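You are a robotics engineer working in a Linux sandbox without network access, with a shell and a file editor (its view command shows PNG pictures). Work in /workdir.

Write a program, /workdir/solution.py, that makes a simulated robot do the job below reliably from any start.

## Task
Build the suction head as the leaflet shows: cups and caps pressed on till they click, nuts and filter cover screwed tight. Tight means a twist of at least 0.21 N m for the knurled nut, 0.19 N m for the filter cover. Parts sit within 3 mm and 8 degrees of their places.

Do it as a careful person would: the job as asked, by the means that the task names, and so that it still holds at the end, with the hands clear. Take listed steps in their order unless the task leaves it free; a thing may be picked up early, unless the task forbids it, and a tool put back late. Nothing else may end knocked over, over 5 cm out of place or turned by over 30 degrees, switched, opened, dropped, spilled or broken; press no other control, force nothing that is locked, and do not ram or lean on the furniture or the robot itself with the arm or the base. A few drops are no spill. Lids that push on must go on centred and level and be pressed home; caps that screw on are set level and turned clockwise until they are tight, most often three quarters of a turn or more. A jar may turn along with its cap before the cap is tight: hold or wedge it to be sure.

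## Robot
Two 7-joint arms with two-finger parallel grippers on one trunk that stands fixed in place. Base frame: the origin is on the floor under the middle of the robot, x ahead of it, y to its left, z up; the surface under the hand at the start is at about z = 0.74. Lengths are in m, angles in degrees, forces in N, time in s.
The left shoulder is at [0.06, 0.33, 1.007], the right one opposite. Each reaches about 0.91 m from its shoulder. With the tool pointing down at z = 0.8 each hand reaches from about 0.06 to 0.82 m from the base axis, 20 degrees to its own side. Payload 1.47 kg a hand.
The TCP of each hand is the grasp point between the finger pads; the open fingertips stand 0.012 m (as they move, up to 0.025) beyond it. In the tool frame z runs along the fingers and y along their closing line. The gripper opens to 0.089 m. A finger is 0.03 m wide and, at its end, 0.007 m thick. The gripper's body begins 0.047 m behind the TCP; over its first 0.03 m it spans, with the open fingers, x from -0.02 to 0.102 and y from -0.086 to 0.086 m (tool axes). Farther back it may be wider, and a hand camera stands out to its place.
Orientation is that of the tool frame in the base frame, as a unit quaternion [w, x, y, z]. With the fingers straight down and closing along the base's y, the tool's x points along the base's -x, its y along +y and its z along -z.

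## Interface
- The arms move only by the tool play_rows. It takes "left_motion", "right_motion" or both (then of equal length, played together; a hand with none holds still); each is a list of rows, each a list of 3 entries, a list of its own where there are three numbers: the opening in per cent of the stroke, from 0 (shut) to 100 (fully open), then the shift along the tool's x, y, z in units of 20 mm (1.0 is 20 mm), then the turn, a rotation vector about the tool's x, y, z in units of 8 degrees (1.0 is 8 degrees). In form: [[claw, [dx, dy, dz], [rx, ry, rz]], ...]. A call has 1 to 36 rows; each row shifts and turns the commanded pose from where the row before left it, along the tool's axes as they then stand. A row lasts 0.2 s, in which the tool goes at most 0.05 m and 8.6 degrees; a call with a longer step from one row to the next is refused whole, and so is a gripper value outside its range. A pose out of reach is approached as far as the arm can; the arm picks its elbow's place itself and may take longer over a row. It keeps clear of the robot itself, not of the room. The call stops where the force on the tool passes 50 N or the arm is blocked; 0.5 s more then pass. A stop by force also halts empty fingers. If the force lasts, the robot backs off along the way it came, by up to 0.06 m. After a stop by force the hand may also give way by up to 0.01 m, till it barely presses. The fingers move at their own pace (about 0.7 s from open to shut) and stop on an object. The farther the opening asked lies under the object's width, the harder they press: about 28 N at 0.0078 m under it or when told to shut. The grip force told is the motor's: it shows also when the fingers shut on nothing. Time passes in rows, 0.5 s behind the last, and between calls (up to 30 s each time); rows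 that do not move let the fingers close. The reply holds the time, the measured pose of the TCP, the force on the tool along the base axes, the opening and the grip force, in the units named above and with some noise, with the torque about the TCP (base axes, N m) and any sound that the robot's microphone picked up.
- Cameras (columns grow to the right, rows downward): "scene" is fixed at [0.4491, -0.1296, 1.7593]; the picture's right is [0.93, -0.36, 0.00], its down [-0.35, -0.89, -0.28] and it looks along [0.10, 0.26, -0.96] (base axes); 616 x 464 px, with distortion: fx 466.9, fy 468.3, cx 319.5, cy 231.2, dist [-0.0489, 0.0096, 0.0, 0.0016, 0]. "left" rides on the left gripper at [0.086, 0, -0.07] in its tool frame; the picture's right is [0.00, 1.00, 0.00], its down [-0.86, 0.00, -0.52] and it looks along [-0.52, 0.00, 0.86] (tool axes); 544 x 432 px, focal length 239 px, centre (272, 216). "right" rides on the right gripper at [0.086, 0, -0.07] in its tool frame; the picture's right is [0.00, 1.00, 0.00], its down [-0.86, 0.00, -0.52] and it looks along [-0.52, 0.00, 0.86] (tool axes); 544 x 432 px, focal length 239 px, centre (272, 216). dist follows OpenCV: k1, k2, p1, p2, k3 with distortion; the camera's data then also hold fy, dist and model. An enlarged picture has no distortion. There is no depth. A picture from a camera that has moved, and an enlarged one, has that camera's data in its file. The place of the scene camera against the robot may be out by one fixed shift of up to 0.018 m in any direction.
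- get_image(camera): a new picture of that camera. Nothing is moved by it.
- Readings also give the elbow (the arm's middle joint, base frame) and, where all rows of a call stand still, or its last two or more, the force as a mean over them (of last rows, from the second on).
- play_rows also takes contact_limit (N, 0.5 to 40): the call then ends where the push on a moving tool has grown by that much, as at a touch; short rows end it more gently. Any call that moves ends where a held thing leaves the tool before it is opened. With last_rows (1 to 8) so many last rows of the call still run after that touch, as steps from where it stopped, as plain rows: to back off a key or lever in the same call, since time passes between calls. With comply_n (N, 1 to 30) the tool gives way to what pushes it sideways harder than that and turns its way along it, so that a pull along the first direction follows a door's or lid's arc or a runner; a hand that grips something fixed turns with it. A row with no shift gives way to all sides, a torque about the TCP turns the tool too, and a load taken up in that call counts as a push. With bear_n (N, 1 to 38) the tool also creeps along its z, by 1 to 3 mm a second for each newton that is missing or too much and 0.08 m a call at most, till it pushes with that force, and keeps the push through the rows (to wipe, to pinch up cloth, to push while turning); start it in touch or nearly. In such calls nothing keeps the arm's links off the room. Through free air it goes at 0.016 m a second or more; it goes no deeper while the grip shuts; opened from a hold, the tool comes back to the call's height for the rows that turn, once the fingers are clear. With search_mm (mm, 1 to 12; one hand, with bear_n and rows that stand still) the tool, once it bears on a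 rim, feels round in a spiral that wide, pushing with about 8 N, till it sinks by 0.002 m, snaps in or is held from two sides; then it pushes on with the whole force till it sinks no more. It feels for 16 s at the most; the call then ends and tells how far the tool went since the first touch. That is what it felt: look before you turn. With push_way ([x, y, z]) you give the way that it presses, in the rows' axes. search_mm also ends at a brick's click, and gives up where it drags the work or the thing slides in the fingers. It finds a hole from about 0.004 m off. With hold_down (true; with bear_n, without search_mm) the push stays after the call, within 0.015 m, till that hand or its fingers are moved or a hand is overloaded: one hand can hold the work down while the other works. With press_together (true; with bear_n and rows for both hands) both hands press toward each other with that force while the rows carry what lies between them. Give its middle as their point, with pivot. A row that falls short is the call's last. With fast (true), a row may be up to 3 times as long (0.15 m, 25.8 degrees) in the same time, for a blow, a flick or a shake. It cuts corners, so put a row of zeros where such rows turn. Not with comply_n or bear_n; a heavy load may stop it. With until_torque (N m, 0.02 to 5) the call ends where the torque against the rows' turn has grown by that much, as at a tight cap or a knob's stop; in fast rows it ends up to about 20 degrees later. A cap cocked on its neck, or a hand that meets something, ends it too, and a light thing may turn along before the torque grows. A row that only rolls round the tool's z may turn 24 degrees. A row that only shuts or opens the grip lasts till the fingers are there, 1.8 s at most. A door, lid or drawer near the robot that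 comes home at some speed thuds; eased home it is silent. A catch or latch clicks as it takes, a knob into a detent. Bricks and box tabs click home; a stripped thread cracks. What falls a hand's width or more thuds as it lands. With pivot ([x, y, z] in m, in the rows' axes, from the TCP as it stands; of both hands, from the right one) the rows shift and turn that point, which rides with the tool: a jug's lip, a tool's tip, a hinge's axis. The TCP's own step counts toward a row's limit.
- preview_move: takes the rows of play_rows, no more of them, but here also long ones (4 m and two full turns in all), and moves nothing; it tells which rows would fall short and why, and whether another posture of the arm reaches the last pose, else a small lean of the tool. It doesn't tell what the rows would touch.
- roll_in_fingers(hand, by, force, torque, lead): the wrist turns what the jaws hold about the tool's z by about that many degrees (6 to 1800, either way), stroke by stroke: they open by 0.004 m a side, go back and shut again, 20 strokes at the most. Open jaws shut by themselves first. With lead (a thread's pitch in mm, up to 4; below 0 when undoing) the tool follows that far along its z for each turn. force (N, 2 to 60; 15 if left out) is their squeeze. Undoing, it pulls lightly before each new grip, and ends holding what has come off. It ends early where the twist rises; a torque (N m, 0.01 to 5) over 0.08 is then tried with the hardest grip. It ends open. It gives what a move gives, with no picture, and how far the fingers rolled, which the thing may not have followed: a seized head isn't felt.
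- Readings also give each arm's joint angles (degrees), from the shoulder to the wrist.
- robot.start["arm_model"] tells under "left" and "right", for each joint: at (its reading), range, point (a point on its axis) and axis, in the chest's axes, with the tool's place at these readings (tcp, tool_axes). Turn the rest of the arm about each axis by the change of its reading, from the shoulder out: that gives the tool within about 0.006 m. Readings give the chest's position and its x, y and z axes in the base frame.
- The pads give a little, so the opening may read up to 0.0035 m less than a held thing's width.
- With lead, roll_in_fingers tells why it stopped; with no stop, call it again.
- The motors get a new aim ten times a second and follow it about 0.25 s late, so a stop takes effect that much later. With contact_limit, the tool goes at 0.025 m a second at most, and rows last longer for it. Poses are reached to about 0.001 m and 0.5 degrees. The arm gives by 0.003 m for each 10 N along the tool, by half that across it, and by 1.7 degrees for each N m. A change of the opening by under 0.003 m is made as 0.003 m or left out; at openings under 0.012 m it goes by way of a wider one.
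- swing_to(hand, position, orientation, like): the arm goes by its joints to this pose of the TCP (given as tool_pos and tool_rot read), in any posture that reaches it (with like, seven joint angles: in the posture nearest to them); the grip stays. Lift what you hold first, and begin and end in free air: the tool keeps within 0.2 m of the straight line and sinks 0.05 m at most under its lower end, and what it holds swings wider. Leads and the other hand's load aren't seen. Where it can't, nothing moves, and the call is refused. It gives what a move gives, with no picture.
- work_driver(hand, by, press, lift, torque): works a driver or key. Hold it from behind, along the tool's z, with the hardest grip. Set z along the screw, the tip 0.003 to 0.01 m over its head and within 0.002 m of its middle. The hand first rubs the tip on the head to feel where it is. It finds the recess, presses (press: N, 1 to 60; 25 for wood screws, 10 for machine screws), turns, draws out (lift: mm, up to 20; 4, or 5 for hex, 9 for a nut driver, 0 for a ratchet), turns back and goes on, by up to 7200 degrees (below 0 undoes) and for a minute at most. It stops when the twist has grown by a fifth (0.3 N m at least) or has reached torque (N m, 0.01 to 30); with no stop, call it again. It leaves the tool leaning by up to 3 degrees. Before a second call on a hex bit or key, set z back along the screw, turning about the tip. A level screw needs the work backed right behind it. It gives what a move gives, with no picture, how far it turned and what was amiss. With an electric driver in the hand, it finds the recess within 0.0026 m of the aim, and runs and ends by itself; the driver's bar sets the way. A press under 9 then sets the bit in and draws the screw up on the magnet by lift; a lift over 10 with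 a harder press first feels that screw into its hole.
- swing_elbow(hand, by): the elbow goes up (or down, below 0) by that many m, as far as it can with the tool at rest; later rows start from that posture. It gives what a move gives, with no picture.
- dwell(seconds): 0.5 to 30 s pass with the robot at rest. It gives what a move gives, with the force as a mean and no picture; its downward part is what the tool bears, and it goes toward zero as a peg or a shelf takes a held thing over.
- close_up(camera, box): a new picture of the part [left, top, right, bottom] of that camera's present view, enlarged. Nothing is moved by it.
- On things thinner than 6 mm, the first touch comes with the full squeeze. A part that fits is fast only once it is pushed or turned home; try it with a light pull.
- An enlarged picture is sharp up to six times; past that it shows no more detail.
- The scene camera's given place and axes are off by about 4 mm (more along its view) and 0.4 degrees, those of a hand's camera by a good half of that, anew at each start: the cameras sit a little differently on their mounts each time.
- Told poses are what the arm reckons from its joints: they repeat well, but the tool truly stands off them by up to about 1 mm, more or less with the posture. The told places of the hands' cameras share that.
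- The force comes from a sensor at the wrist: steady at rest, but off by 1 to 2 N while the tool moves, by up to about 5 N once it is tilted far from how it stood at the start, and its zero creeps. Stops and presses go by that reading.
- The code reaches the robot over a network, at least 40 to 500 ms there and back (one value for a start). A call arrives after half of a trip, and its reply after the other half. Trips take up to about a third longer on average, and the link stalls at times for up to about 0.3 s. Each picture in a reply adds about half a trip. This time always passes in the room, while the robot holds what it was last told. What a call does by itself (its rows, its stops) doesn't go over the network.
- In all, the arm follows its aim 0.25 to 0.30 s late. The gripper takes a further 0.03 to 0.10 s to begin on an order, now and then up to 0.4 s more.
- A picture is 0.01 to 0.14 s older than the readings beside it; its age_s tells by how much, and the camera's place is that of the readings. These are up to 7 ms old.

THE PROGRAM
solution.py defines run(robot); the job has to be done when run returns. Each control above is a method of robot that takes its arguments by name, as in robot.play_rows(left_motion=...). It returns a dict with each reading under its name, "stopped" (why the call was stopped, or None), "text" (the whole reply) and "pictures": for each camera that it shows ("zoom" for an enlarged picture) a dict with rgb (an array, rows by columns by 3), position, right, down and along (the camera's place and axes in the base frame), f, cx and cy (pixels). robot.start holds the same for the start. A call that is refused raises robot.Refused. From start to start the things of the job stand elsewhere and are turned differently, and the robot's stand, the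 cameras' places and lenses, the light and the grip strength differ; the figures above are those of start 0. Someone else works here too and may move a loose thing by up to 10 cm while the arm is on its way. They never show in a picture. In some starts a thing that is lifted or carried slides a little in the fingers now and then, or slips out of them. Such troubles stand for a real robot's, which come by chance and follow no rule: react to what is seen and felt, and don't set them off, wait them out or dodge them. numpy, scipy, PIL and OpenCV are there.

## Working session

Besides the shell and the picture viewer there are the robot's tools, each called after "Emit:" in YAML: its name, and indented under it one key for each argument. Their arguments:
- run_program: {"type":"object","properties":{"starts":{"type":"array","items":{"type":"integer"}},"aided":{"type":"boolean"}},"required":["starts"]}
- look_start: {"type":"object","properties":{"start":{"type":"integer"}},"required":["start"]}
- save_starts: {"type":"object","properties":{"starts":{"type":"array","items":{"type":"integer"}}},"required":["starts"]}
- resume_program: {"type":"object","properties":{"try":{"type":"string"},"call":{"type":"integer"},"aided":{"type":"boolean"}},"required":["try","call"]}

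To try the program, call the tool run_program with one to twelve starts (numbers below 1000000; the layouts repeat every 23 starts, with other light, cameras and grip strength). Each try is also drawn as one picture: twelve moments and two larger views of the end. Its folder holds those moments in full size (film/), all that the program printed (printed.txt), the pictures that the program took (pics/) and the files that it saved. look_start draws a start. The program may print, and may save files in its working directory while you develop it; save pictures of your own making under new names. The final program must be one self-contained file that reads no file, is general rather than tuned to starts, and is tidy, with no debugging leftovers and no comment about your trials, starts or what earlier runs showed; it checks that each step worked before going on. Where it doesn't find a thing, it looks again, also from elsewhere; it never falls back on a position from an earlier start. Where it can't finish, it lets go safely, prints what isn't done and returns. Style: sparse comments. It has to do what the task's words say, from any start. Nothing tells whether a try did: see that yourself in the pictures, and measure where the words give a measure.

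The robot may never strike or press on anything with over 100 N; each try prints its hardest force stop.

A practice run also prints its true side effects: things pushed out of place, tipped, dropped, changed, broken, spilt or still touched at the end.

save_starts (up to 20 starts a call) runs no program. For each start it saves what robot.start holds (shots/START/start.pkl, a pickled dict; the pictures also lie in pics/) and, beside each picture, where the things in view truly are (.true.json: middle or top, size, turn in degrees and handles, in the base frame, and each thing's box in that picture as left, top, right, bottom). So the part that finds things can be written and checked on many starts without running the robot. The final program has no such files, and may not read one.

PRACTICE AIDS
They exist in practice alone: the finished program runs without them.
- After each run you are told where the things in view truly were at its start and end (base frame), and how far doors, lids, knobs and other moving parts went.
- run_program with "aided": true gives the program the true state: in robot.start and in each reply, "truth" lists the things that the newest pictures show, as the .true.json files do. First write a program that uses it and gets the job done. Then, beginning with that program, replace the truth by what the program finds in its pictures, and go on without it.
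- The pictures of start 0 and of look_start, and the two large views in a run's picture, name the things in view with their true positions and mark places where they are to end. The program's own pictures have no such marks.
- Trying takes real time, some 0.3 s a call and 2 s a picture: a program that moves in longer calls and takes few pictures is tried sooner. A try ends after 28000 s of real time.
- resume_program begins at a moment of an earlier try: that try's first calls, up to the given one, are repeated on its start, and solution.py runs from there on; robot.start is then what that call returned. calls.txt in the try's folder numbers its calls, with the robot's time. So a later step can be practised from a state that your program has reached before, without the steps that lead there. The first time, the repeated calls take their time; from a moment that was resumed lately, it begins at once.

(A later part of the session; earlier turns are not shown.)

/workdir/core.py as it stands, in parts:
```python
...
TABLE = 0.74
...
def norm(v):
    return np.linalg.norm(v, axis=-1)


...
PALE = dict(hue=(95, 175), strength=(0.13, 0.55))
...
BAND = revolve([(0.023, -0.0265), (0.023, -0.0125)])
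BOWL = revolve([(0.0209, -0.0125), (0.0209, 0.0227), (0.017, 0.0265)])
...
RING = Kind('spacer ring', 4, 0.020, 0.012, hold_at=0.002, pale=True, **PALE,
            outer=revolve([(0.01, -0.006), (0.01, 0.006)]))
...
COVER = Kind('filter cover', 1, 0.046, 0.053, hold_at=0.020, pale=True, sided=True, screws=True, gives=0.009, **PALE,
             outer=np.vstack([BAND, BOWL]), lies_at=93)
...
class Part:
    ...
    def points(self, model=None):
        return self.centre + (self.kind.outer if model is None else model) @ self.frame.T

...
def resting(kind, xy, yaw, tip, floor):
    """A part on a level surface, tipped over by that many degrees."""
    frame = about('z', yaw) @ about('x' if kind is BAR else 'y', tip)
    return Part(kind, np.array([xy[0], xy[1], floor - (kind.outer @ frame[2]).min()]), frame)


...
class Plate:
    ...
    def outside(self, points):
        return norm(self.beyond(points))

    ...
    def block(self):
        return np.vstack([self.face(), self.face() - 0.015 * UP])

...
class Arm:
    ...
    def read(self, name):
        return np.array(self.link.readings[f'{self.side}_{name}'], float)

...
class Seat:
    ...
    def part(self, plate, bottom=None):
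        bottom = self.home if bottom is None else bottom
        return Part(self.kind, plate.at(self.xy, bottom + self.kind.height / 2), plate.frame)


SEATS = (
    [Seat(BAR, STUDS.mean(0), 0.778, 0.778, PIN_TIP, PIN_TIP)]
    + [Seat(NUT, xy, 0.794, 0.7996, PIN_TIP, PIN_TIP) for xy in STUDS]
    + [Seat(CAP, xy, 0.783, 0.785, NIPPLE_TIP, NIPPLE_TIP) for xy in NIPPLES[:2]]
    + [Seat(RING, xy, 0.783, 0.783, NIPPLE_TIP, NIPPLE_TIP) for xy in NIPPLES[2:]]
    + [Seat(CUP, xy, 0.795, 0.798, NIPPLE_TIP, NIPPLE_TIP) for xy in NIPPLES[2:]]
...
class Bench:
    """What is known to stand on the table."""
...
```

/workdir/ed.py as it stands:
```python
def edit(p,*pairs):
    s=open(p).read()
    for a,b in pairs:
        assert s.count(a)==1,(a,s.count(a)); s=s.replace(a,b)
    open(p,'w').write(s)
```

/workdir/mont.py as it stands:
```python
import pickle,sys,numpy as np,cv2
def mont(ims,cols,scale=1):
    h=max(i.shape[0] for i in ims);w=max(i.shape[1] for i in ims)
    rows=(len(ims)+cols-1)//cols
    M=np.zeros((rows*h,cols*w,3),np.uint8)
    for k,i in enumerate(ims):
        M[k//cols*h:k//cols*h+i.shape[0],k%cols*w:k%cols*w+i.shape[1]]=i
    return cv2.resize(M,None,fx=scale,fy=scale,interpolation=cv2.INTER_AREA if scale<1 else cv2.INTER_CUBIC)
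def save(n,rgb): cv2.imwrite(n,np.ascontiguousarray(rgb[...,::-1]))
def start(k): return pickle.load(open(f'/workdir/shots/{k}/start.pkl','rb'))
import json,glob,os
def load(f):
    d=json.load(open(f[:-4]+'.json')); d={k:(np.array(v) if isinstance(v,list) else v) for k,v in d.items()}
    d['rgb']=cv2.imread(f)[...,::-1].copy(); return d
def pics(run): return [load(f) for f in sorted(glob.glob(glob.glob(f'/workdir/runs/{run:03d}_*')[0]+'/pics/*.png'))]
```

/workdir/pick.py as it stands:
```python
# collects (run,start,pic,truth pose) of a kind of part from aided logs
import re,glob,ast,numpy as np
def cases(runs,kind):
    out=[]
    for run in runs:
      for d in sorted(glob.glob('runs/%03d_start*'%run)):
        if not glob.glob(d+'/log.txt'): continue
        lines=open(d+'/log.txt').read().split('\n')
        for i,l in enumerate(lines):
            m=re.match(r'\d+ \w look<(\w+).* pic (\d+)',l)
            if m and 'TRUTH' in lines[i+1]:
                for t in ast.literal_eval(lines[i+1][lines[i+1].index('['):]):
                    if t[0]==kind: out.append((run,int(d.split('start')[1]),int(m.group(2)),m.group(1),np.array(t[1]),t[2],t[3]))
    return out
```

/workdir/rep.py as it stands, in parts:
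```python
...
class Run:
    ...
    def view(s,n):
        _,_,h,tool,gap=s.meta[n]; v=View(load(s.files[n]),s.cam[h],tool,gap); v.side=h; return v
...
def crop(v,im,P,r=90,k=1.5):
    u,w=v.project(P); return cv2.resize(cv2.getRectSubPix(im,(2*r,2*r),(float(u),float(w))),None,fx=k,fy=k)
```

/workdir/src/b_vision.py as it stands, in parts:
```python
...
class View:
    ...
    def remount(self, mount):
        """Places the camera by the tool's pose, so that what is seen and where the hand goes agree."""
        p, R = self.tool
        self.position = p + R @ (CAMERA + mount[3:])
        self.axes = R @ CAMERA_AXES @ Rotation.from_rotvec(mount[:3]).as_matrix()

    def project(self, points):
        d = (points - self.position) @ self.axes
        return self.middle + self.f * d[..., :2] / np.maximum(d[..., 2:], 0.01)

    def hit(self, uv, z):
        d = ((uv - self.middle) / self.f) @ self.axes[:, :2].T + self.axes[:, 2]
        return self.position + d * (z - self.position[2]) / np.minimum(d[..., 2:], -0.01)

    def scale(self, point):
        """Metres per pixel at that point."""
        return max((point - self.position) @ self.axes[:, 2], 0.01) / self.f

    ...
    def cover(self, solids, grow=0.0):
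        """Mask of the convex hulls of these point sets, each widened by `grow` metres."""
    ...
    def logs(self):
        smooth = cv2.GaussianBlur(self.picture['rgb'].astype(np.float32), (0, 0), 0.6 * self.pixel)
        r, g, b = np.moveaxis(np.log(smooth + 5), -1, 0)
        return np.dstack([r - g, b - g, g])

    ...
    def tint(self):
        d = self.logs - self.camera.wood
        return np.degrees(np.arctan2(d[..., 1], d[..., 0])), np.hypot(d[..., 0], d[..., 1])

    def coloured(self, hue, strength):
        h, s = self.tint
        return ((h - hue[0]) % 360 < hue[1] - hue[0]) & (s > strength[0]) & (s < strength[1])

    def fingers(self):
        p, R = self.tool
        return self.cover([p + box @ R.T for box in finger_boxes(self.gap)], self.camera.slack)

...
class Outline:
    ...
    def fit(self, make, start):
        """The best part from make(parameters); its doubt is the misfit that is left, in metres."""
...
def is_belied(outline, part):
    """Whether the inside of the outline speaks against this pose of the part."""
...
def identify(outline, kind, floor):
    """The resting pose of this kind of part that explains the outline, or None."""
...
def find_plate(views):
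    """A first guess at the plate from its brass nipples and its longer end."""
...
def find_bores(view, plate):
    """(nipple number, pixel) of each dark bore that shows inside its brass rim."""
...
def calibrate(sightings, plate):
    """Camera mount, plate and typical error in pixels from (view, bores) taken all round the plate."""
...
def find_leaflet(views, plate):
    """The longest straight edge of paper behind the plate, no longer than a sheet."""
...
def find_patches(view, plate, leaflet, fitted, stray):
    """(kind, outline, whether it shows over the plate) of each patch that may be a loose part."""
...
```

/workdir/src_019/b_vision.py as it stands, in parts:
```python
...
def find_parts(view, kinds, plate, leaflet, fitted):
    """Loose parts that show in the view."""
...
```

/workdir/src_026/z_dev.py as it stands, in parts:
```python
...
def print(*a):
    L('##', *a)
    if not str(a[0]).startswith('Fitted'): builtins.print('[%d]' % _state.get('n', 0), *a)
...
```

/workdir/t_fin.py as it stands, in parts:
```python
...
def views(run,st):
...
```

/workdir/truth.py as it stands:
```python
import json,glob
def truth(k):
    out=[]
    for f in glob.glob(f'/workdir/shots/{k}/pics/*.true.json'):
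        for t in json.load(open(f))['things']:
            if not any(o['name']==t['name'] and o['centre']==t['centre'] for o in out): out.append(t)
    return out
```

Emit:
save_starts:
  starts: [320,321,322,323,324,325,326,327,328,329,330,331,332,333,334,335,336,337,338,339]

```text
shots/320: start.pkl, pics/000_scene.true.json, pics/000_right.true.json, pics/000_left.true.json
shots/321: start.pkl, pics/000_scene.true.json, pics/000_right.true.json, pics/000_left.true.json
shots/322: start.pkl, pics/000_scene.true.json, pics/000_right.true.json, pics/000_left.true.json
shots/323: start.pkl, pics/000_scene.true.json, pics/000_right.true.json, pics/000_left.true.json
shots/324: start.pkl, pics/000_scene.true.json, pics/000_right.true.json, pics/000_left.true.json
shots/325: start.pkl, pics/000_scene.true.json, pics/000_right.true.json, pics/000_left.true.json
shots/326: start.pkl, pics/000_scene.true.json, pics/000_right.true.json, pics/000_left.true.json
shots/327: start.pkl, pics/000_scene.true.json, pics/000_right.true.json, pics/000_left.true.json
shots/328: start.pkl, pics/000_scene.true.json, pics/000_right.true.json, pics/000_left.true.json
shots/329: start.pkl, pics/000_scene.true.json, pics/000_right.true.json, pics/000_left.true.json
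shots/330: start.pkl, pics/000_scene.true.json, pics/000_right.true.json, pics/000_left.true.json
shots/331: start.pkl, pics/000_scene.true.json, pics/000_right.true.json, pics/000_left.true.json
shots/332: start.pkl, pics/000_scene.true.json, pics/000_right.true.json, pics/000_left.true.json
shots/333: start.pkl, pics/000_scene.true.json, pics/000_right.true.json, pics/000_left.true.json
shots/334: start.pkl, pics/000_scene.true.json, pics/000_right.true.json, pics/000_left.true.json
shots/335: start.pkl, pics/000_scene.true.json, pics/000_right.true.json, pics/000_left.true.json
shots/336: start.pkl, pics/000_scene.true.json, pics/000_right.true.json, pics/000_left.true.json
shots/337: start.pkl, pics/000_scene.true.json, pics/000_right.true.json, pics/000_left.true.json
shots/338: start.pkl, pics/000_scene.true.json, pics/000_right.true.json, pics/000_left.true.json
shots/339: start.pkl, pics/000_scene.true.json, pics/000_right.true.json, pics/000_left.true.json
```

Emit:
save_starts:
  starts: [340,341,342,343,344,345,346,347,348,349,350,351,352,353,354,355,356,357,358,359]

```text
shots/340: start.pkl, pics/000_scene.true.json, pics/000_right.true.json, pics/000_left.true.json
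shots/341: start.pkl, pics/000_scene.true.json, pics/000_right.true.json, pics/000_left.true.json
shots/342: start.pkl, pics/000_scene.true.json, pics/000_right.true.json, pics/000_left.true.json
shots/343: start.pkl, pics/000_scene.true.json, pics/000_right.true.json, pics/000_left.true.json
shots/344: start.pkl, pics/000_scene.true.json, pics/000_right.true.json, pics/000_left.true.json
shots/345: start.pkl, pics/000_scene.true.json, pics/000_right.true.json, pics/000_left.true.json
shots/346: start.pkl, pics/000_scene.true.json, pics/000_right.true.json, pics/000_left.true.json
shots/347: start.pkl, pics/000_scene.true.json, pics/000_right.true.json, pics/000_left.true.json
shots/348: start.pkl, pics/000_scene.true.json, pics/000_right.true.json, pics/000_left.true.json
shots/349: start.pkl, pics/000_scene.true.json, pics/000_right.true.json, pics/000_left.true.json
shots/350: start.pkl, pics/000_scene.true.json, pics/000_right.true.json, pics/000_left.true.json
shots/351: start.pkl, pics/000_scene.true.json, pics/000_right.true.json, pics/000_left.true.json
shots/352: start.pkl, pics/000_scene.true.json, pics/000_right.true.json, pics/000_left.true.json
shots/353: start.pkl, pics/000_scene.true.json, pics/000_right.true.json, pics/000_left.true.json
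shots/354: start.pkl, pics/000_scene.true.json, pics/000_right.true.json, pics/000_left.true.json
shots/355: start.pkl, pics/000_scene.true.json, pics/000_right.true.json, pics/000_left.true.json
shots/356: start.pkl, pics/000_scene.true.json, pics/000_right.true.json, pics/000_left.true.json
shots/357: start.pkl, pics/000_scene.true.json, pics/000_right.true.json, pics/000_left.true.json
shots/358: start.pkl, pics/000_scene.true.json, pics/000_right.true.json, pics/000_left.true.json
shots/359: start.pkl, pics/000_scene.true.json, pics/000_right.true.json, pics/000_left.true.json
```

```bash
cd /workdir; cat runs/026_start158/printed.txt; cat runs/026_start164/printed.txt; ls runs/026_start158/pics | grep png | tail -40 | tr '\n' ' '; sed -n 1,135p src/d_plan.py
```

```text
Fitted: stop bar.
Fitted: knurled nut.
Fitted: knurled nut.
Fitted: blanking cap.
Fitted: blanking cap.
Fitted: spacer ring.
Fitted: spacer ring.
Fitted: spacer ring.
Fitted: spacer ring.
The suction cup has not found its seat; feeling for it.
Fitted: suction cup.
The suction cup has not found its seat; feeling for it.
Fitted: suction cup.
The suction cup has not found its seat; feeling for it.
Fitted: suction cup.
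Fitted: suction cup.
Fitted: air filter.
The filter cover is not where it was; looking again.
The filter cover is not where it was; looking again.
The filter cover is not where it was; looking again.
Fitted: filter cover.
The suction head is built.
Fitted: stop bar.
Fitted: knurled nut.
Fitted: knurled nut.
Setback: the fingers met something on their way down to the blanking cap.
Fitted: blanking cap.
Fitted: blanking cap.
Fitted: spacer ring.
Fitted: spacer ring.
The spacer ring has not found its seat; feeling for it.
Fitted: spacer ring.
Fitted: spacer ring.
Fitted: suction cup.
The suction cup has not found its seat; feeling for it.
Fitted: suction cup.
The suction cup has not found its seat; feeling for it.
Fitted: suction cup.
Fitted: suction cup.
Fitted: air filter.
Fitted: filter cover.
The suction head is built.
141_zoom.png 160_zoom.png 168_zoom.png 190_zoom.png 209_zoom.png 218_zoom.png 231_zoom.png 250_zoom.png 270_zoom.png 279_zoom.png 293_zoom.png 309_zoom.png 313_zoom.png 328_zoom.png 334_zoom.png 349_zoom.png 354_zoom.png 372_zoom.png 384_zoom.png 389_zoom.png 394_zoom.png 404_zoom.png 423_zoom.png 431_zoom.png 453_zoom.png 468_zoom.png 476_zoom.png 496_zoom.png 504_zoom.png 521_zoom.png 530_zoom.png 537_zoom.png 543_zoom.png 548_zoom.png 551_right.png 555_zoom.png 558_right.png 562_zoom.png 565_right.png 568_zoom.png # ---------------------------------------------------------------- planning

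YAWS = range(0, 360, 15)
LEANS = (0, 10, -10, 20, -20, 30, -30, 38, 46, 54)
SKEWS = {0: 0, 90: 1, 13: 1.5, -13: 1.5, 78: 3, 102: 3, 30: 3, -30: 3, 45: 4, -45: 4, 60: 4, -60: 4}   # and their costs
HOVER = 0.06
MARGIN = 0.006      # beside each finger, when they are open round a part


@dataclass(eq=False)
class Seat:
    kind: Kind
    xy: np.ndarray          # on the plate
    home: float             # height of the part's underside when it is fitted
    rests: float            # where it gets to without being pressed or turned
    rim: float              # where it would stop if it missed
    over: float             # top of what it has to pass over

    def part(self, plate, bottom=None):
        bottom = self.home if bottom is None else bottom
        return Part(self.kind, plate.at(self.xy, bottom + self.kind.height / 2), plate.frame)


SEATS = (
    [Seat(BAR, STUDS.mean(0), 0.778, 0.778, PIN_TIP, PIN_TIP)]
    + [Seat(NUT, xy, 0.794, 0.7996, PIN_TIP, PIN_TIP) for xy in STUDS]
    + [Seat(CAP, xy, 0.783, 0.785, NIPPLE_TIP, NIPPLE_TIP) for xy in NIPPLES[:2]]
    + [Seat(RING, xy, 0.783, 0.783, NIPPLE_TIP, NIPPLE_TIP) for xy in NIPPLES[2:]]
    + [Seat(CUP, xy, 0.795, 0.798, NIPPLE_TIP, NIPPLE_TIP) for xy in NIPPLES[2:]]
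    + [Seat(FILTER, PIN, 0.787, 0.787, PIN_TIP, PIN_TIP),
       Seat(COVER, PIN, 0.7785, 0.7845, 0.787, 0.821)])


@dataclass
class Pose:
    arm: Arm
    p: np.ndarray
    R: np.ndarray
    cost: float = 0.0
    gap: float = 0.0
    part: Part = None       # the part where it is taken or put
    load: Part = None       # the same part in the tool frame
    carry: np.ndarray = None


class Bench:
    """What is known to stand on the table."""

    def __init__(self):
        self.plate = self.leaflet = None
        self.loose, self.fitted, self.overviews = [], [], []
        self.unconfirmed = []   # parts that a closer look did not show
        self.stray = None       # the kind of part that has been dropped, and may be anywhere
        self.clues = []         # outlines of that kind which no resting pose explains

    def missing(self):
        known = [part.kind for part in self.loose + self.fitted]
        return [kind for kind in KINDS if known.count(kind) < kind.count]

    def in_sight(self, view, part):
        others = [other.points() for other in self.loose + self.fitted if other is not part]
        solids = others + ([self.plate.block()] if part.bottom < TABLE + 0.01 else [])
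        hidden = view.fingers() | view.cover(solids, 0.002)
        return not view.sample(hidden, part.points(), True).any()

    def in_reach(self, point):
        on_paper = self.leaflet and self.leaflet.distance(point[None])[0] < 0.004
        return 0.15 < point[0] < 1.0 and abs(point[1]) < 0.7 and not on_paper

    def is_clue(self, outline):
        view, point = outline.view, outline.view.hit(outline.middle, PLATE_TOP - 0.01)
        u, v = outline.middle.astype(int)
        area = outline.area * view.scale(point) ** 2 / np.sort(np.ptp(self.stray.outer, axis=0))[1:].prod()
        return 0.2 < area < 1.6 and outline.free.sum() > 10 and self.in_reach(point) \
            and not view.cover([part.points() for part in self.loose], 0.003)[v, u]

    def find_parts(self, view):
        found = find_rings(view, self.plate, self.fitted) if self.stray is RING else []
        for kind, outline, over in find_patches(view, self.plate, self.leaflet, self.fitted + found, self.stray):
            floors = [TABLE] * int(not over) + [PLATE_TOP] * (kind is self.stray is not RING)
            parts = [part for part in (identify(outline, kind, floor) for floor in floors) if part
                     and self.in_reach(part.centre) and not (part.astray and self.plate.outside(part.centre))]
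            if parts:
                found.append(min(parts, key=lambda part: part.doubt))
            elif kind is self.stray and self.is_clue(outline):
                self.clues.append(outline)
        return found

    def update(self, view):
        """Brings the loose parts in line with a view; returns those that it shows."""
        found = self.find_parts(view)
        gone = [part for part in self.loose if view.scale(part.centre) < 0.001 and self.in_sight(view, part)]
        shown = []
        for new in sorted(found, key=lambda part: part.doubt):
            near = [old for old in self.loose if norm(old.centre - new.centre) < 0.45 * (old.kind.width + new.kind.width)]
            old = min(near, key=lambda part: part.doubt, default=None)
            if old in shown or old and old.kind is not new.kind and old.doubt < new.doubt:
                continue
            if view.scale(new.centre) > 0.0005:
                if sum(part.kind is new.kind and norm(part.centre - new.centre) < 0.015 for part in self.unconfirmed) > 2:
                    continue
                if old and old.kind is new.kind and new.doubt > 1.5 * old.doubt \
                        and norm(old.centre - new.centre) < 2 * new.doubt + 0.001:
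                    new = old
            self.loose = [part for part in self.loose if part not in near] + [new]
            shown.append(new)
        self.loose = [part for part in self.loose if part in shown or part not in gone]
        return shown

    def obstacles(self, without=None):
        posts = [post for part in self.loose + self.fitted if part is not without for post in part.posts()]
        for marks, radius, top in ((NIPPLES, 0.005, NIPPLE_TIP), (NIPPLES, 0.0098, 0.783), (STUDS, 0.004, PIN_TIP),
                                   ([PIN], 0.004, PIN_TIP), ([PIN], 0.018, 0.787),
                                   ([(0, PLATE_LOW[1])], 0.02, 0.76)):
            posts += [(x, y, radius, top) for x, y, _ in self.plate.at(marks, 0)]
        return np.array(posts)

    def distances(self, points, posts):
        """From a set of points to the plate, the leaflet and each post near by."""
        low, high = points.min(0), points.max(0)
        posts = posts[((posts[:, :2] > low[:2] - 0.05) & (posts[:, :2] < high[:2] + 0.05)).all(1)]
        beside = np.maximum(norm(points[:, None, :2] - posts[:, :2]) - posts[:, 2], 0)
        to_posts = np.hypot(beside, np.maximum(points[:, 2:] - posts[:, 3], 0)).min(0)
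        to_plate = np.hypot(self.plate.outside(points), np.maximum(points[:, 2] - PLATE_TOP, 0)).min()
        to_leaflet = self.leaflet.distance(points).min() - 0.003 if self.leaflet else 1.0
        return np.r_[to_posts, to_plate, to_leaflet]

    def crowding(self, pose, posts):
        """A cost for how close the hand comes to things; infinite where it would touch."""
        fingers, rest = (pose.p + points @ pose.R.T for points in hand_shape(round(pose.gap, 3)))
        room = np.r_[self.distances(fingers, posts), self.distances(rest, posts) - 0.006]
        if room.min() < 0.0012 or rest[:, 2].min() < TABLE + 0.01:
            return np.inf
        return 3 * (np.clip(1 - room / 0.012, 0, 1) ** 2).sum()
```

```bash
cd /workdir && cat > t_expo.py <<'E'
import glob,numpy as np,cv2,json
rows=[]
for d in sorted(glob.glob('shots/3??'))+['runs/026_start165','runs/026_start158','runs/019_start122']:
    for h in('left','right'):
        im=cv2.imread(f'{d}/pics/000_{h}.png')[...,::-1].astype(float)
        t=im[20:240,60:480]
        lg=np.log(t+5); r,g,b=np.median(lg.reshape(-1,3),axis=0)
        clip=(t[...,0]>=253).mean()
        gr=t.mean(2); noise=np.median(np.abs(gr-cv2.GaussianBlur(gr,(0,0),1.5)))/np.median(gr)
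        # sharpness at the finger's edge
        f=im[250:400].mean(2); gx=np.abs(np.diff(cv2.GaussianBlur(f,(0,0),0.5),axis=1)).max(1); sharp=np.median(gx)/np.median(gr)
        rows.append((d.split('/')[-1],h,g,r-g,b-g,clip,noise,sharp))
fmt=lambda r:'%s %s g %.2f rg %.2f bg %.2f clip %.2f noise %.3f sharp %.2f'%r
for name,i,rev in(('bright',2,1),('dark',2,0),('clip',5,1),('rg lo',3,0),('bg hi',4,1),('noise',6,1),('blur',7,0)):
    print(name); [print('  ',fmt(r)) for r in sorted(rows,key=lambda r:r[i],reverse=bool(rev))[:6]]
E
python t_expo.py
cat > t_158.py <<'E'
from t_fin import *
out,get=views(26,158); ims=[cv2.resize(get(n).picture['rgb'],(408,324)) for n in (548,555,562,568,551,558)]
save('view/one.png',np.vstack([np.hstack(ims[:3]),np.hstack(ims[3:])]))
E
python t_158.py
```

```text
bright
   026_start165 right g 5.38 rg 0.18 bg -0.25 clip 0.54 noise 0.006 sharp 0.53
   019_start122 right g 5.28 rg 0.15 bg -0.18 clip 0.11 noise 0.008 sharp 0.62
   344 right g 5.23 rg 0.15 bg -0.21 clip 0.02 noise 0.006 sharp 0.74
   322 right g 5.16 rg 0.16 bg -0.18 clip 0.00 noise 0.005 sharp 0.40
   344 left g 5.14 rg 0.14 bg -0.22 clip 0.03 noise 0.008 sharp 0.58
   357 left g 5.12 rg 0.16 bg -0.25 clip 0.02 noise 0.006 sharp 0.30
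dark
   345 left g 4.62 rg 0.19 bg -0.27 clip 0.00 noise 0.015 sharp 0.46
   307 right g 4.74 rg 0.19 bg -0.27 clip 0.00 noise 0.008 sharp 0.53
   359 left g 4.74 rg 0.19 bg -0.29 clip 0.00 noise 0.006 sharp 0.66
   026_start158 right g 4.74 rg 0.18 bg -0.19 clip 0.00 noise 0.011 sharp 0.67
   300 right g 4.74 rg 0.18 bg -0.29 clip 0.00 noise 0.008 sharp 0.63
   337 left g 4.74 rg 0.20 bg -0.27 clip 0.00 noise 0.009 sharp 0.71
clip
   026_start165 right g 5.38 rg 0.18 bg -0.25 clip 0.54 noise 0.006 sharp 0.53
   019_start122 right g 5.28 rg 0.15 bg -0.18 clip 0.11 noise 0.008 sharp 0.62
   019_start122 left g 5.02 rg 0.16 bg -0.20 clip 0.06 noise 0.007 sharp 0.61
   305 left g 5.07 rg 0.21 bg -0.28 clip 0.06 noise 0.006 sharp 0.81
   347 left g 5.02 rg 0.18 bg -0.25 clip 0.04 noise 0.006 sharp 0.51
   354 left g 5.06 rg 0.13 bg -0.23 clip 0.03 noise 0.011 sharp 0.52
rg lo
   324 right g 4.94 rg -0.07 bg 0.00 clip 0.00 noise 0.008 sharp 0.43
   303 left g 4.95 rg 0.06 bg -0.19 clip 0.00 noise 0.006 sharp 0.50
   322 left g 5.00 rg 0.09 bg -0.14 clip 0.00 noise 0.006 sharp 0.62
   325 right g 4.80 rg 0.10 bg -0.22 clip 0.00 noise 0.006 sharp 0.49
   342 right g 4.78 rg 0.10 bg -0.23 clip 0.00 noise 0.011 sharp 0.50
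   340 right g 4.87 rg 0.11 bg -0.15 clip 0.00 noise 0.008 sharp 0.80
bg hi
   324 right g 4.94 rg -0.07 bg 0.00 clip 0.00 noise 0.008 sharp 0.43
   322 left g 5.00 rg 0.09 bg -0.14 clip 0.00 noise 0.006 sharp 0.62
   340 right g 4.87 rg 0.11 bg -0.15 clip 0.00 noise 0.008 sharp 0.80
   351 left g 5.00 rg 0.17 bg -0.16 clip 0.03 noise 0.009 sharp 0.57
   308 right g 4.89 rg 0.13 bg -0.16 clip 0.00 noise 0.007 sharp 0.73
   308 left g 5.09 rg 0.14 bg -0.17 clip 0.03 noise 0.007 sharp 0.51
noise
   345 left g 4.62 rg 0.19 bg -0.27 clip 0.00 noise 0.015 sharp 0.46
   307 left g 4.75 rg 0.24 bg -0.28 clip 0.00 noise 0.014 sharp 0.72
   317 left g 4.80 rg 0.19 bg -0.26 clip 0.00 noise 0.014 sharp 0.74
   316 right g 4.89 rg 0.15 bg -0.22 clip 0.00 noise 0.013 sharp 0.52
   333 left g 5.00 rg 0.18 bg -0.25 clip 0.03 noise 0.013 sharp 0.91
   339 left g 4.84 rg 0.17 bg -0.24 clip 0.00 noise 0.013 sharp 0.94
blur
   357 left g 5.12 rg 0.16 bg -0.25 clip 0.02 noise 0.006 sharp 0.30
   350 right g 4.84 rg 0.15 bg -0.25 clip 0.00 noise 0.009 sharp 0.31
   310 left g 5.04 rg 0.25 bg -0.34 clip 0.02 noise 0.006 sharp 0.33
   330 left g 4.80 rg 0.17 bg -0.28 clip 0.00 noise 0.006 sharp 0.34
   313 right g 4.81 rg 0.21 bg -0.28 clip 0.00 noise 0.007 sharp 0.35
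   351 right g 4.80 rg 0.17 bg -0.22 clip 0.00 noise 0.011 sharp 0.36Traceback (most recent call last):
  File "/workdir/t_158.py", line 2, in <module>
    out,get=views(26,158); ims=[cv2.resize(get(n).picture['rgb'],(408,324)) for n in (548,555,562,568,551,558)]
                                           ~~~^^^
  File "/workdir/t_fin.py", line 14, in get
    v=View(pic,cams[h],(p,R),STROKE)
               ~~~~^^^
KeyError: 'zoom'
```

View /workdir/view/one.png

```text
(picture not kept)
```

```bash
cd /workdir && cat > t_158.py <<'E'
from t_fin import *
out,get=views(26,158); get(5); get(14); ims=[cv2.resize(get(n,'right').picture['rgb'],(408,324)) for n in (548,555,562,568,551)]
ims.append(cv2.resize(cv2.imread('shots/324/pics/000_right.png')[...,::-1],(408,324)))
save('view/one.png',np.vstack([np.hstack(ims[:3]),np.hstack(ims[3:])]))
E
python t_158.py
```

```text
(no output)
```

View /workdir/view/one.png

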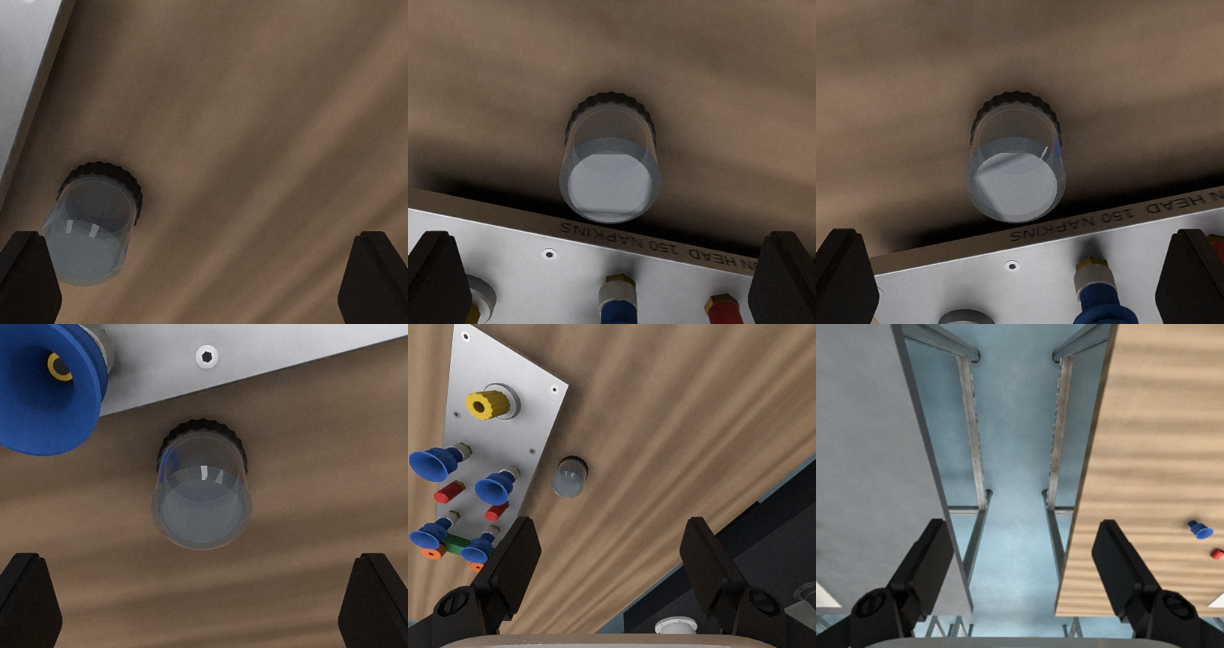

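```bash
cd /workdir && cat >> t_fin.py <<'E'
E
cat > t_158.py <<'E'
from t_fin import *
def setup(run,st):
    out,get=views(run,st); ns=list(out); V=[get(n) for n in ns[:4]]; plate=find_plate(V); k=4
    for side in('right','left'):
        S=[]
        while len(S)<6:
            v=get(ns[k],side); k+=1; b=find_bores(v,plate)
            if len(b)>=2: S.append((v,b))
        m,plate,err=calibrate(S,plate); S[0][0].camera.mount=m; S[0][0].camera.slack=0.0015
    for v in V: v.remount(v.camera.mount)
    B=Bench(); B.plate=plate; B.leaflet=find_leaflet(V,plate)
    return out,get,B
if __name__=='__main__':
    out,get,B=setup(26,158); B.fitted=[s.part(B.plate) for s in SEATS[:-1]]; ims=[]
    for n in (548,555,562,568):
        v=get(n,'right'); im=v.picture['rgb'].copy()
        for kind,o,over in find_patches(v,B.plate,B.leaflet,B.fitted,None):
            if kind is COVER and o.area>1500:
                mid=v.hit(o.middle,TABLE+0.026); p=o.fit(lambda x:resting(COVER,x,0,0,TABLE),mid[:2]); sc=v.scale(mid)
                band = v.cover([p.points(BAND)]) & ~v.cover([p.points(BOWL)]) & ~v.fingers()
                print(n,o.area,over,o.free.sum(),p.centre,'doubt %.2f limit %.2f'%(p.doubt*1e3,0.5+600*sc),is_belied(o,p),np.percentile(v.logs[band,2],20)-v.camera.wood[2],identify(o,COVER,TABLE) is not None)
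                cv2.polylines(im,[cv2.convexHull(np.rint(v.project(p.points())).astype(np.int32))],True,(255,0,255))
        m=v.coloured(**PALE); im[m]=(im[m]*0.6+(0,90,0)).astype(np.uint8); ims.append(im)
    save('view/one.png',np.vstack([np.hstack(ims[:2]),np.hstack(ims[2:])]))
E
python t_158.py
```

```text
548 13163 False 25 [ 0.5508 -0.0081  0.7665] doubt 0.51 limit 0.74 False -1.9540539 True
555 16365 False 25 [ 0.5556 -0.0121  0.7665] doubt 1.76 limit 0.72 False -1.3546634 False
562 15858 False 28 [ 0.554  -0.0017  0.7665] doubt 2.73 limit 0.72 False -1.6387677 False
568 15523 False 32 [ 0.5512 -0.0086  0.7665] doubt 0.34 limit 0.71 False -2.0447628 True
```

View /workdir/view/one.png

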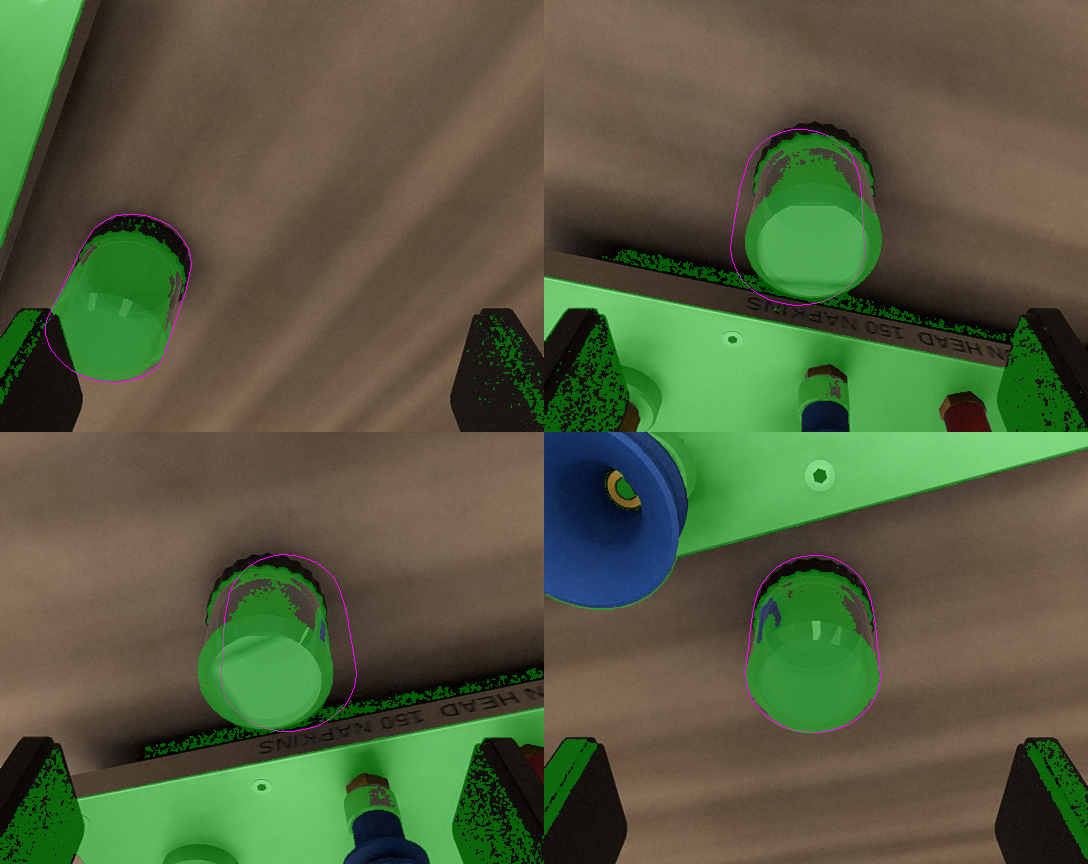

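```bash
cd /workdir && cat > t_158b.py <<'E'
from t_158 import *
out,get,B=setup(26,158)
for n,box in((555,(330,275,480,320)),(562,(330,250,540,290))):
    v=get(n,'right'); m=v.coloured(**PALE)&~v.cover([B.plate.block()],0.0015)&~v.fingers()&~v.cover([resting(COVER,(0.551,-0.0085),0,0,TABLE).points()],0.002)
    print(n,m.sum(),np.percentile(np.exp(v.logs[m,2])-5,(5,50,90,95,99)),np.exp(v.camera.wood[2])-5)
    m=v.coloured(**PALE)&v.cover([resting(COVER,(0.551,-0.0085),0,0,TABLE).points()])
    print(n,m.sum(),np.percentile(np.exp(v.logs[m,2])-5,(1,5,10,50,90)))
E
python t_158b.py; cat rep.py; cat t_all.py | head -50
```

```text
555 2221 [0.3772 1.7071 3.6259 4.1807 5.2816] 113.57528
555 15529 [ 23.6786  52.9516  59.419   96.2798 135.0882]
562 2060 [0.3139 1.6693 3.6137 4.1853 5.437 ] 113.57528
562 15333 [ 23.6058  52.9246  57.689   90.3978 134.3833]
from mont import *
exec(open('/workdir/src/a_head.py').read()+open('/workdir/src/b_vision.py').read())
np.set_printoptions(precision=4,suppress=True,linewidth=170)
KN={k.name:k for k in KINDS}
class Run:
    def __init__(s,run,st):
        s.d=f'/workdir/runs/{run:03d}_start{st}'; s.R=pickle.load(open(s.d+'/rec.pkl','rb')); s.files=sorted(glob.glob(s.d+'/pics/*.png'),key=lambda f:(int(f.split('/')[-1].split('_')[0]),f))
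        s.cam={}; s.plate={}
        for h,(m,w,p) in s.R['cams'].items():
            c=Camera(); c.mount=m; c.wood=w; c.slack=.0015; s.cam[h]=c; s.plate[h]=Plate(*p)
        s.meta={r[1]:r for r in s.R['rec'] if r[0]=='view'}; s.leaflet=Leaflet(s.R['leaflet'])
        s.notes=[r for r in s.R['rec'] if r[0]!='view']
    def view(s,n):
        _,_,h,tool,gap=s.meta[n]; v=View(load(s.files[n]),s.cam[h],tool,gap); v.side=h; return v
def draw(v,parts,im=None,col=(255,0,255)):
    im=v.picture['rgb'].copy() if im is None else im
    for p in parts:
        cv2.polylines(im,[cv2.convexHull(np.rint(v.project(p.points())*16).astype(np.int32))],True,col,1,cv2.LINE_AA,4)
    return im
def crop(v,im,P,r=90,k=1.5):
    u,w=v.project(P); return cv2.resize(cv2.getRectSubPix(im,(2*r,2*r),(float(u),float(w))),None,fx=k,fy=k)
# checks identification against the truth in aided runs: t_all.py kind run...
from rep import *
from pick import cases
import sys,collections
def shown(R,v,kd,P):
    best=None
    for kind,o,over in find_patches(v,R.plate[v.side],R.leaflet,[],kd):
        if kind is kd and np.linalg.norm(o.middle-v.project(P))*v.scale(P)<0.5*kd.width:
            ps=[p for p in (identify(o,kd,f) for f in [TABLE]*int(not over)+[PLATE_TOP]) if p and not(p.astray and R.plate[v.side].outside(p.centre))]
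            if ps: return min(ps,key=lambda p:p.doubt),o
            best=None,o
    return best or (None,None)
if __name__=='__main__':
    name=sys.argv[1]; kd=next(k for k in KINDS if k.name.endswith(name)); RR={}; cnt=collections.Counter(); bad=[]; per=collections.Counter()
    for run,st,n,who,P,yaw,tilt in cases(map(int,sys.argv[2:]),name):
        if who in('has_slid','is_on') or P[2]>PLATE_TOP+0.03 or (tilt<5 and PLATE_TOP+kd.height/2+0.003<P[2]): continue
        R=RR.get((run,st)) or Run(run,st); RR[run,st]=R; v=R.view(n); uv=v.project(P); r=0.6*kd.width/v.scale(P)
        if not(r<uv[0]<v.shape[1]-r and r<uv[1]<v.shape[0]-r) or v.scale(P)>0.0014 or v.sample(v.fingers(),P): continue
        near=v.scale(P)<0.0006; key=(st,tuple(P.round(2)),near); per[key]+=1
        if per[key]>5: continue
        p,o=shown(R,v,kd,P); t=p and np.degrees(np.arccos(p.frame[2,2].clip(-1,1)))
        res='none' if p is None else 'ok' if (abs(t-tilt)<20 or not kd.sided and abs(180-t-tilt)<20) and np.linalg.norm(p.centre-P)<(0.003 if near else 0.008) else 'WRONG'
        cnt[int(round(tilt/30)*30),'plate' if P[2]>0.775 else 'table','near' if near else 'far',res]+=1
        if res!='ok' and (near or res=='WRONG'):
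            im=draw(v,[p] if p else []); a=cv2.resize(crop(v,im,P,int(0.9*max(kd.width,kd.height,0.03)/v.scale(P)),1),(190,190)); cv2.putText(a,'%d:%d t%d %s'%(st,n,tilt,'-' if p is None else int(t)),(3,14),0,.5,(255,255,0)); bad.append(a)
    for k in sorted(cnt): print(k,cnt[k])
    if bad: save('view/bad.png',mont(bad[:24],8))
```

```bash
cd /workdir && nproc && (for k in cover ring; do (timeout 500 python t_all.py $k 21 22 24 > /tmp/before_$k.txt 2>&1 &) ; done; timeout 500 python t_reg.py src 19 20 > /tmp/before_reg.txt 2>&1; sleep 1; tail -n 30 /tmp/before_*.txt; pgrep -f t_all.py)
```

```text
2
==> /tmp/before_cover.txt <==
(0, 'plate', 'near', 'none') 1
(0, 'table', 'far', 'WRONG') 1
(0, 'table', 'far', 'ok') 1
(0, 'table', 'near', 'ok') 8
(90, 'plate', 'far', 'none') 4
(90, 'plate', 'far', 'ok') 1
(90, 'plate', 'near', 'none') 3
(90, 'plate', 'near', 'ok') 2
(90, 'table', 'far', 'none') 2
(90, 'table', 'far', 'ok') 12
(90, 'table', 'near', 'none') 2
(90, 'table', 'near', 'ok') 16

==> /tmp/before_reg.txt <==
[(('air filter', 'ok'), 18), (('blanking cap', 'ok'), 36), (('filter cover', 'ok'), 18), (('knurled nut', 'ok'), 36), (('spacer ring', 'ok'), 72), (('stop bar', 'ok'), 18), (('suction cup', 'ok'), 72)]

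==> /tmp/before_ring.txt <==
(0, 'plate', 'far', 'WRONG') 3
(0, 'plate', 'far', 'none') 6
(0, 'plate', 'far', 'ok') 18
(0, 'plate', 'near', 'WRONG') 1
(0, 'plate', 'near', 'none') 14
(0, 'plate', 'near', 'ok') 3
(0, 'table', 'far', 'none') 3
(0, 'table', 'far', 'ok') 39
(0, 'table', 'near', 'ok') 35
(90, 'plate', 'far', 'none') 5
(90, 'plate', 'near', 'none') 1
(90, 'table', 'far', 'none') 3
(90, 'table', 'far', 'ok') 7
(90, 'table', 'near', 'none') 1
(90, 'table', 'near', 'ok') 13
(180, 'plate', 'far', 'WRONG') 2
(180, 'plate', 'far', 'none') 3
(180, 'plate', 'near', 'WRONG') 1
(180, 'plate', 'near', 'none') 5
(180, 'table', 'far', 'none') 1
(180, 'table', 'far', 'ok') 4
(180, 'table', 'near', 'none') 2
(180, 'table', 'near', 'ok') 3
```

```bash
cd /workdir && python - <<'E'
from ed import edit
edit('src/b_vision.py',
("""        d = self.logs - self.camera.wood
        return np.degrees(np.arctan2(d[..., 1], d[..., 0])), np.hypot(d[..., 0], d[..., 1])
""","""        d = self.logs - self.camera.wood
        lit = self.logs[..., 2] + self.logs[..., :2].max(-1).clip(0) > 2.6      # near black has no colour
        return np.degrees(np.arctan2(d[..., 1], d[..., 0])), np.hypot(d[..., 0], d[..., 1]) * lit
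"""))
E
sh mk.sh; python t_158.py
cat > t_ab.py <<'E'
# compares what two versions find in the same views
import sys,glob,pickle,collections,numpy as np
from mont import load
def ns(src):
    g={'__name__':'__main__'}; exec(''.join(open(f'/workdir/{src}/{f}.py').read() for f in('a_head','b_vision','c_arm','d_plan')),g); return g
A,B=ns(sys.argv[1]),ns(sys.argv[2]); cnt=collections.Counter(); worst=[]
for d in sys.argv[3:]:
    R=pickle.load(open(d+'/rec.pkl','rb')); files=sorted(glob.glob(d+'/pics/*.png'),key=lambda f:(int(f.split('/')[-1].split('_')[0]),f))
    for r in R['rec']:
        if r[0]!='view': continue
        _,n,h,tool,gap=r[:5]
        if gap<0.08: continue
        res=[]
        for g in(A,B):
            m,w,p=R['cams'][h]; c=g['Camera'](); c.mount,c.wood,c.slack=m,w,0.0015
            b=g['Bench'](); b.plate=g['Plate'](*p); b.leaflet=g['Leaflet'](R['leaflet'])
            res.append(b.find_parts(g['View'](load(files[n]),c,tool,gap)))
        for x,y,tag in((*res,'lost'),(*res[::-1],'gained')):
            for p in x:
                q=[np.linalg.norm(q.centre-p.centre) for q in y if q.kind.name==p.kind.name]
                k='same' if q and min(q)<0.0003 else 'moved' if q and min(q)<0.01 else tag
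                if tag=='lost' or k==tag: cnt[p.kind.name,k]+=1
                if k==tag or k=='moved' and tag=='lost': print(d[5:],n,p.kind.name,k,p.centre.round(3),'doubt %.1f'%(p.doubt*1e3),q and round(min(q)*1e3,1),flush=True)
print(sorted(cnt.items()))
E
(timeout 550 python t_ab.py src_026 src runs/023_start152 runs/023_start146 runs/020_start127 > /tmp/ab1.txt 2>&1 &); timeout 550 python t_ab.py src_026 src runs/019_start113 runs/019_start117 runs/019_start118 > /tmp/ab2.txt 2>&1; sleep 5; cat /tmp/ab1.txt /tmp/ab2.txt
```

```text
548 13163 False 25 [ 0.5508 -0.0081  0.7665] doubt 0.51 limit 0.74 False -1.9540539 True
555 15674 False 31 [ 0.5518 -0.0082  0.7665] doubt 0.13 limit 0.71 False -1.6789813 True
562 15225 False 30 [ 0.5521 -0.0085  0.7665] doubt 0.10 limit 0.72 False -1.7519722 True
568 15523 False 32 [ 0.5512 -0.0086  0.7665] doubt 0.34 limit 0.71 False -2.0447628 True
023_start152 22 spacer ring lost [0.605 0.161 0.75 ] doubt 1.1 []
023_start152 30 suction cup lost [0.512 0.074 0.757] doubt 2.0 12.7
023_start152 30 suction cup gained [0.503 0.065 0.754] doubt 2.1 12.7
023_start146 36 spacer ring lost [0.606 0.21  0.75 ] doubt 1.9 126.5
020_start127 39 spacer ring lost [0.6  0.26 0.75] doubt 1.1 48.6
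[(('air filter', 'same'), 15), (('blanking cap', 'same'), 52), (('filter cover', 'same'), 22), (('knurled nut', 'same'), 36), (('spacer ring', 'lost'), 3), (('spacer ring', 'same'), 60), (('stop bar', 'same'), 12), (('suction cup', 'gained'), 1), (('suction cup', 'lost'), 1), (('suction cup', 'same'), 77)]
019_start118 27 spacer ring gained [0.596 0.119 0.75 ] doubt 1.6 21.7
019_start118 29 spacer ring gained [0.596 0.119 0.75 ] doubt 1.7 22.1
019_start118 32 spacer ring gained [0.573 0.091 0.75 ] doubt 2.2 51.6
[(('air filter', 'same'), 10), (('blanking cap', 'same'), 33), (('filter cover', 'same'), 32), (('knurled nut', 'same'), 40), (('spacer ring', 'gained'), 3), (('spacer ring', 'same'), 125), (('stop bar', 'same'), 42), (('suction cup', 'same'), 68)]
```

```bash
cd /workdir && cat > t_g.py <<'E'
from rep import *
ims=[]
for run,st,n,P in((19,118,27,(0.596,0.119,0.75)),(19,118,29,(0.596,0.119,0.75)),(19,118,32,(0.573,0.091,0.75)),(23,152,22,(0.605,0.161,0.75)),(23,146,36,(0.606,0.21,0.75)),(20,127,39,(0.6,0.26,0.75))):
    v=Run(run,st).view(n); P=np.array(P); im=v.picture['rgb'].copy(); m=v.coloured(**PALE); im2=im.copy(); im2[m]=(im[m]*0.6+(0,90,0)).astype(np.uint8)
    print(st,n,v.scale(P)*1e3)
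    for i in(im,im2): cv2.circle(i,tuple(map(int,v.project(P))),int(0.012/v.scale(P)),(255,0,255))
    ims.append(np.vstack([cv2.resize(crop(v,i,P,int(0.04/v.scale(P)),1),(220,220)) for i in(im,im2)]))
save('view/one.png',np.hstack(ims))
E
python t_g.py
```

```text
118 27 0.6373858719755044
118 29 0.6387915908671875
118 32 0.6809591314224004
152 22 0.4362093793725239
146 36 0.5004801063866408
127 39 0.40836592022527435
```

View /workdir/view/one.png

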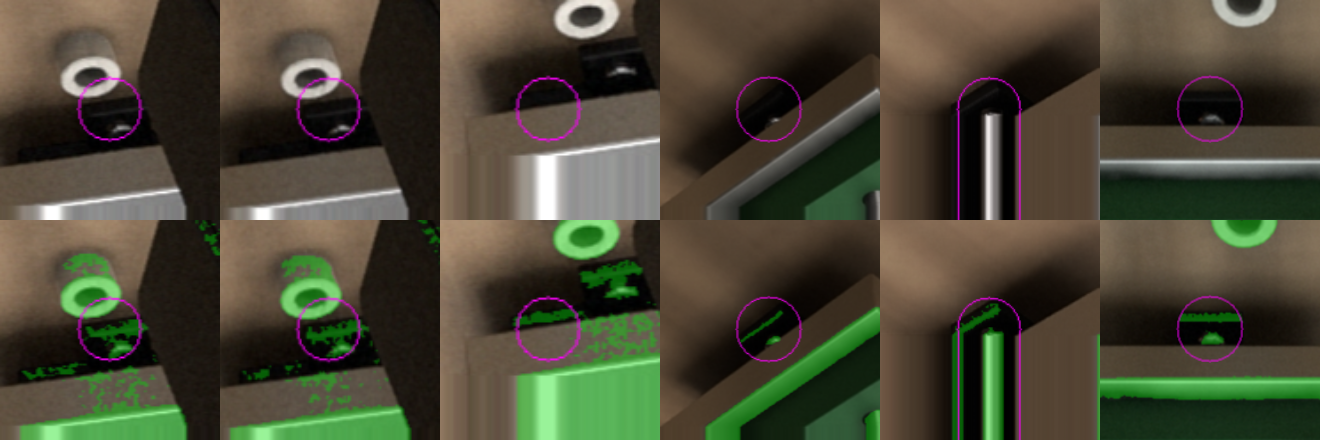

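```bash
cd /workdir && cat > t_br.py <<'E'
from rep import *
from pick import cases
from truth import truth
import sys
vals=[]
def light(o,p):
    v=o.view; m=v.cover([p.points()])&~o.hidden
    return np.percentile(v.logs[m,2],80)-v.camera.wood[2] if m.any() else np.nan
for run,st in [tuple(map(int,a.split(':'))) for a in sys.argv[1:]]:
    R=Run(run,st); T=np.array([t['centre'] for t in truth(st%23) if t['name']=='spacer ring']).reshape(-1,3); out=[]
    for n in sorted(R.meta):
        v=R.view(n)
        if v.gap<0.08: continue
        for kind,o,over in find_patches(v,R.plate[v.side],R.leaflet,[],None):
            if kind is RING and not over:
                p=identify(o,RING,TABLE)
                if p: out.append((round(light(o,p),2),n,'true' if len(T) and norm(T-p.centre).min()<0.008 else 'other',p.lying,p.centre[:2].round(3).tolist(),round(float(R.plate[v.side].outside(p.centre)),3)))
    out.sort(); print(run,st,len(out),'true min',min(o[0] for o in out if o[2]=='true'),[o for o in out if o[0]<-0.2],flush=True)
E
(timeout 550 python t_br.py 19:118 19:113 23:152 21:14 22:2 > /tmp/b1.txt 2>&1 &); timeout 550 python t_br.py 19:117 20:127 23:146 21:8 22:5 > /tmp/b2.txt 2>&1; sleep 8; cat /tmp/b1.txt /tmp/b2.txt | sed 's/np.float[0-9]*//g; s/np.//g'
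```

```text
19 118 63 true min -0.31 [((-1.89), 32, 'other', True_, [0.573, 0.091], 0.0), ((-0.68), 29, 'other', True_, [0.596, 0.119], 0.005), ((-0.56), 27, 'other', True_, [0.596, 0.119], 0.006), ((-0.31), 8, 'true', False_, [0.469, 0.079], 0.076), ((-0.3), 24, 'other', True_, [0.474, 0.087], 0.071), ((-0.27), 30, 'other', True_, [0.476, 0.088], 0.07), ((-0.23), 20, 'true', True_, [0.472, 0.084], 0.074), ((-0.23), 21, 'other', True_, [0.475, 0.087], 0.071), ((-0.22), 23, 'other', False_, [0.475, 0.089], 0.071), ((-0.22), 29, 'true', False_, [0.469, 0.076], 0.077), ((-0.21), 42, 'other', True_, [0.478, 0.091], 0.068)]
19 113 40 true min 0.04 []
23 152 20 true min 0.08 []
19 117 25 true min 0.24 []
20 127 22 true min 0.29 []
23 146 18 true min -0.16 []
21 8 203 true min -0.25 [((-0.25), 114, 'true', False_, [0.675, 0.315], 0.104)]
22 5 74 true min 0.18 [((-0.58), 13, 'other', False_, [0.791, 0.03], 0.136)]
```

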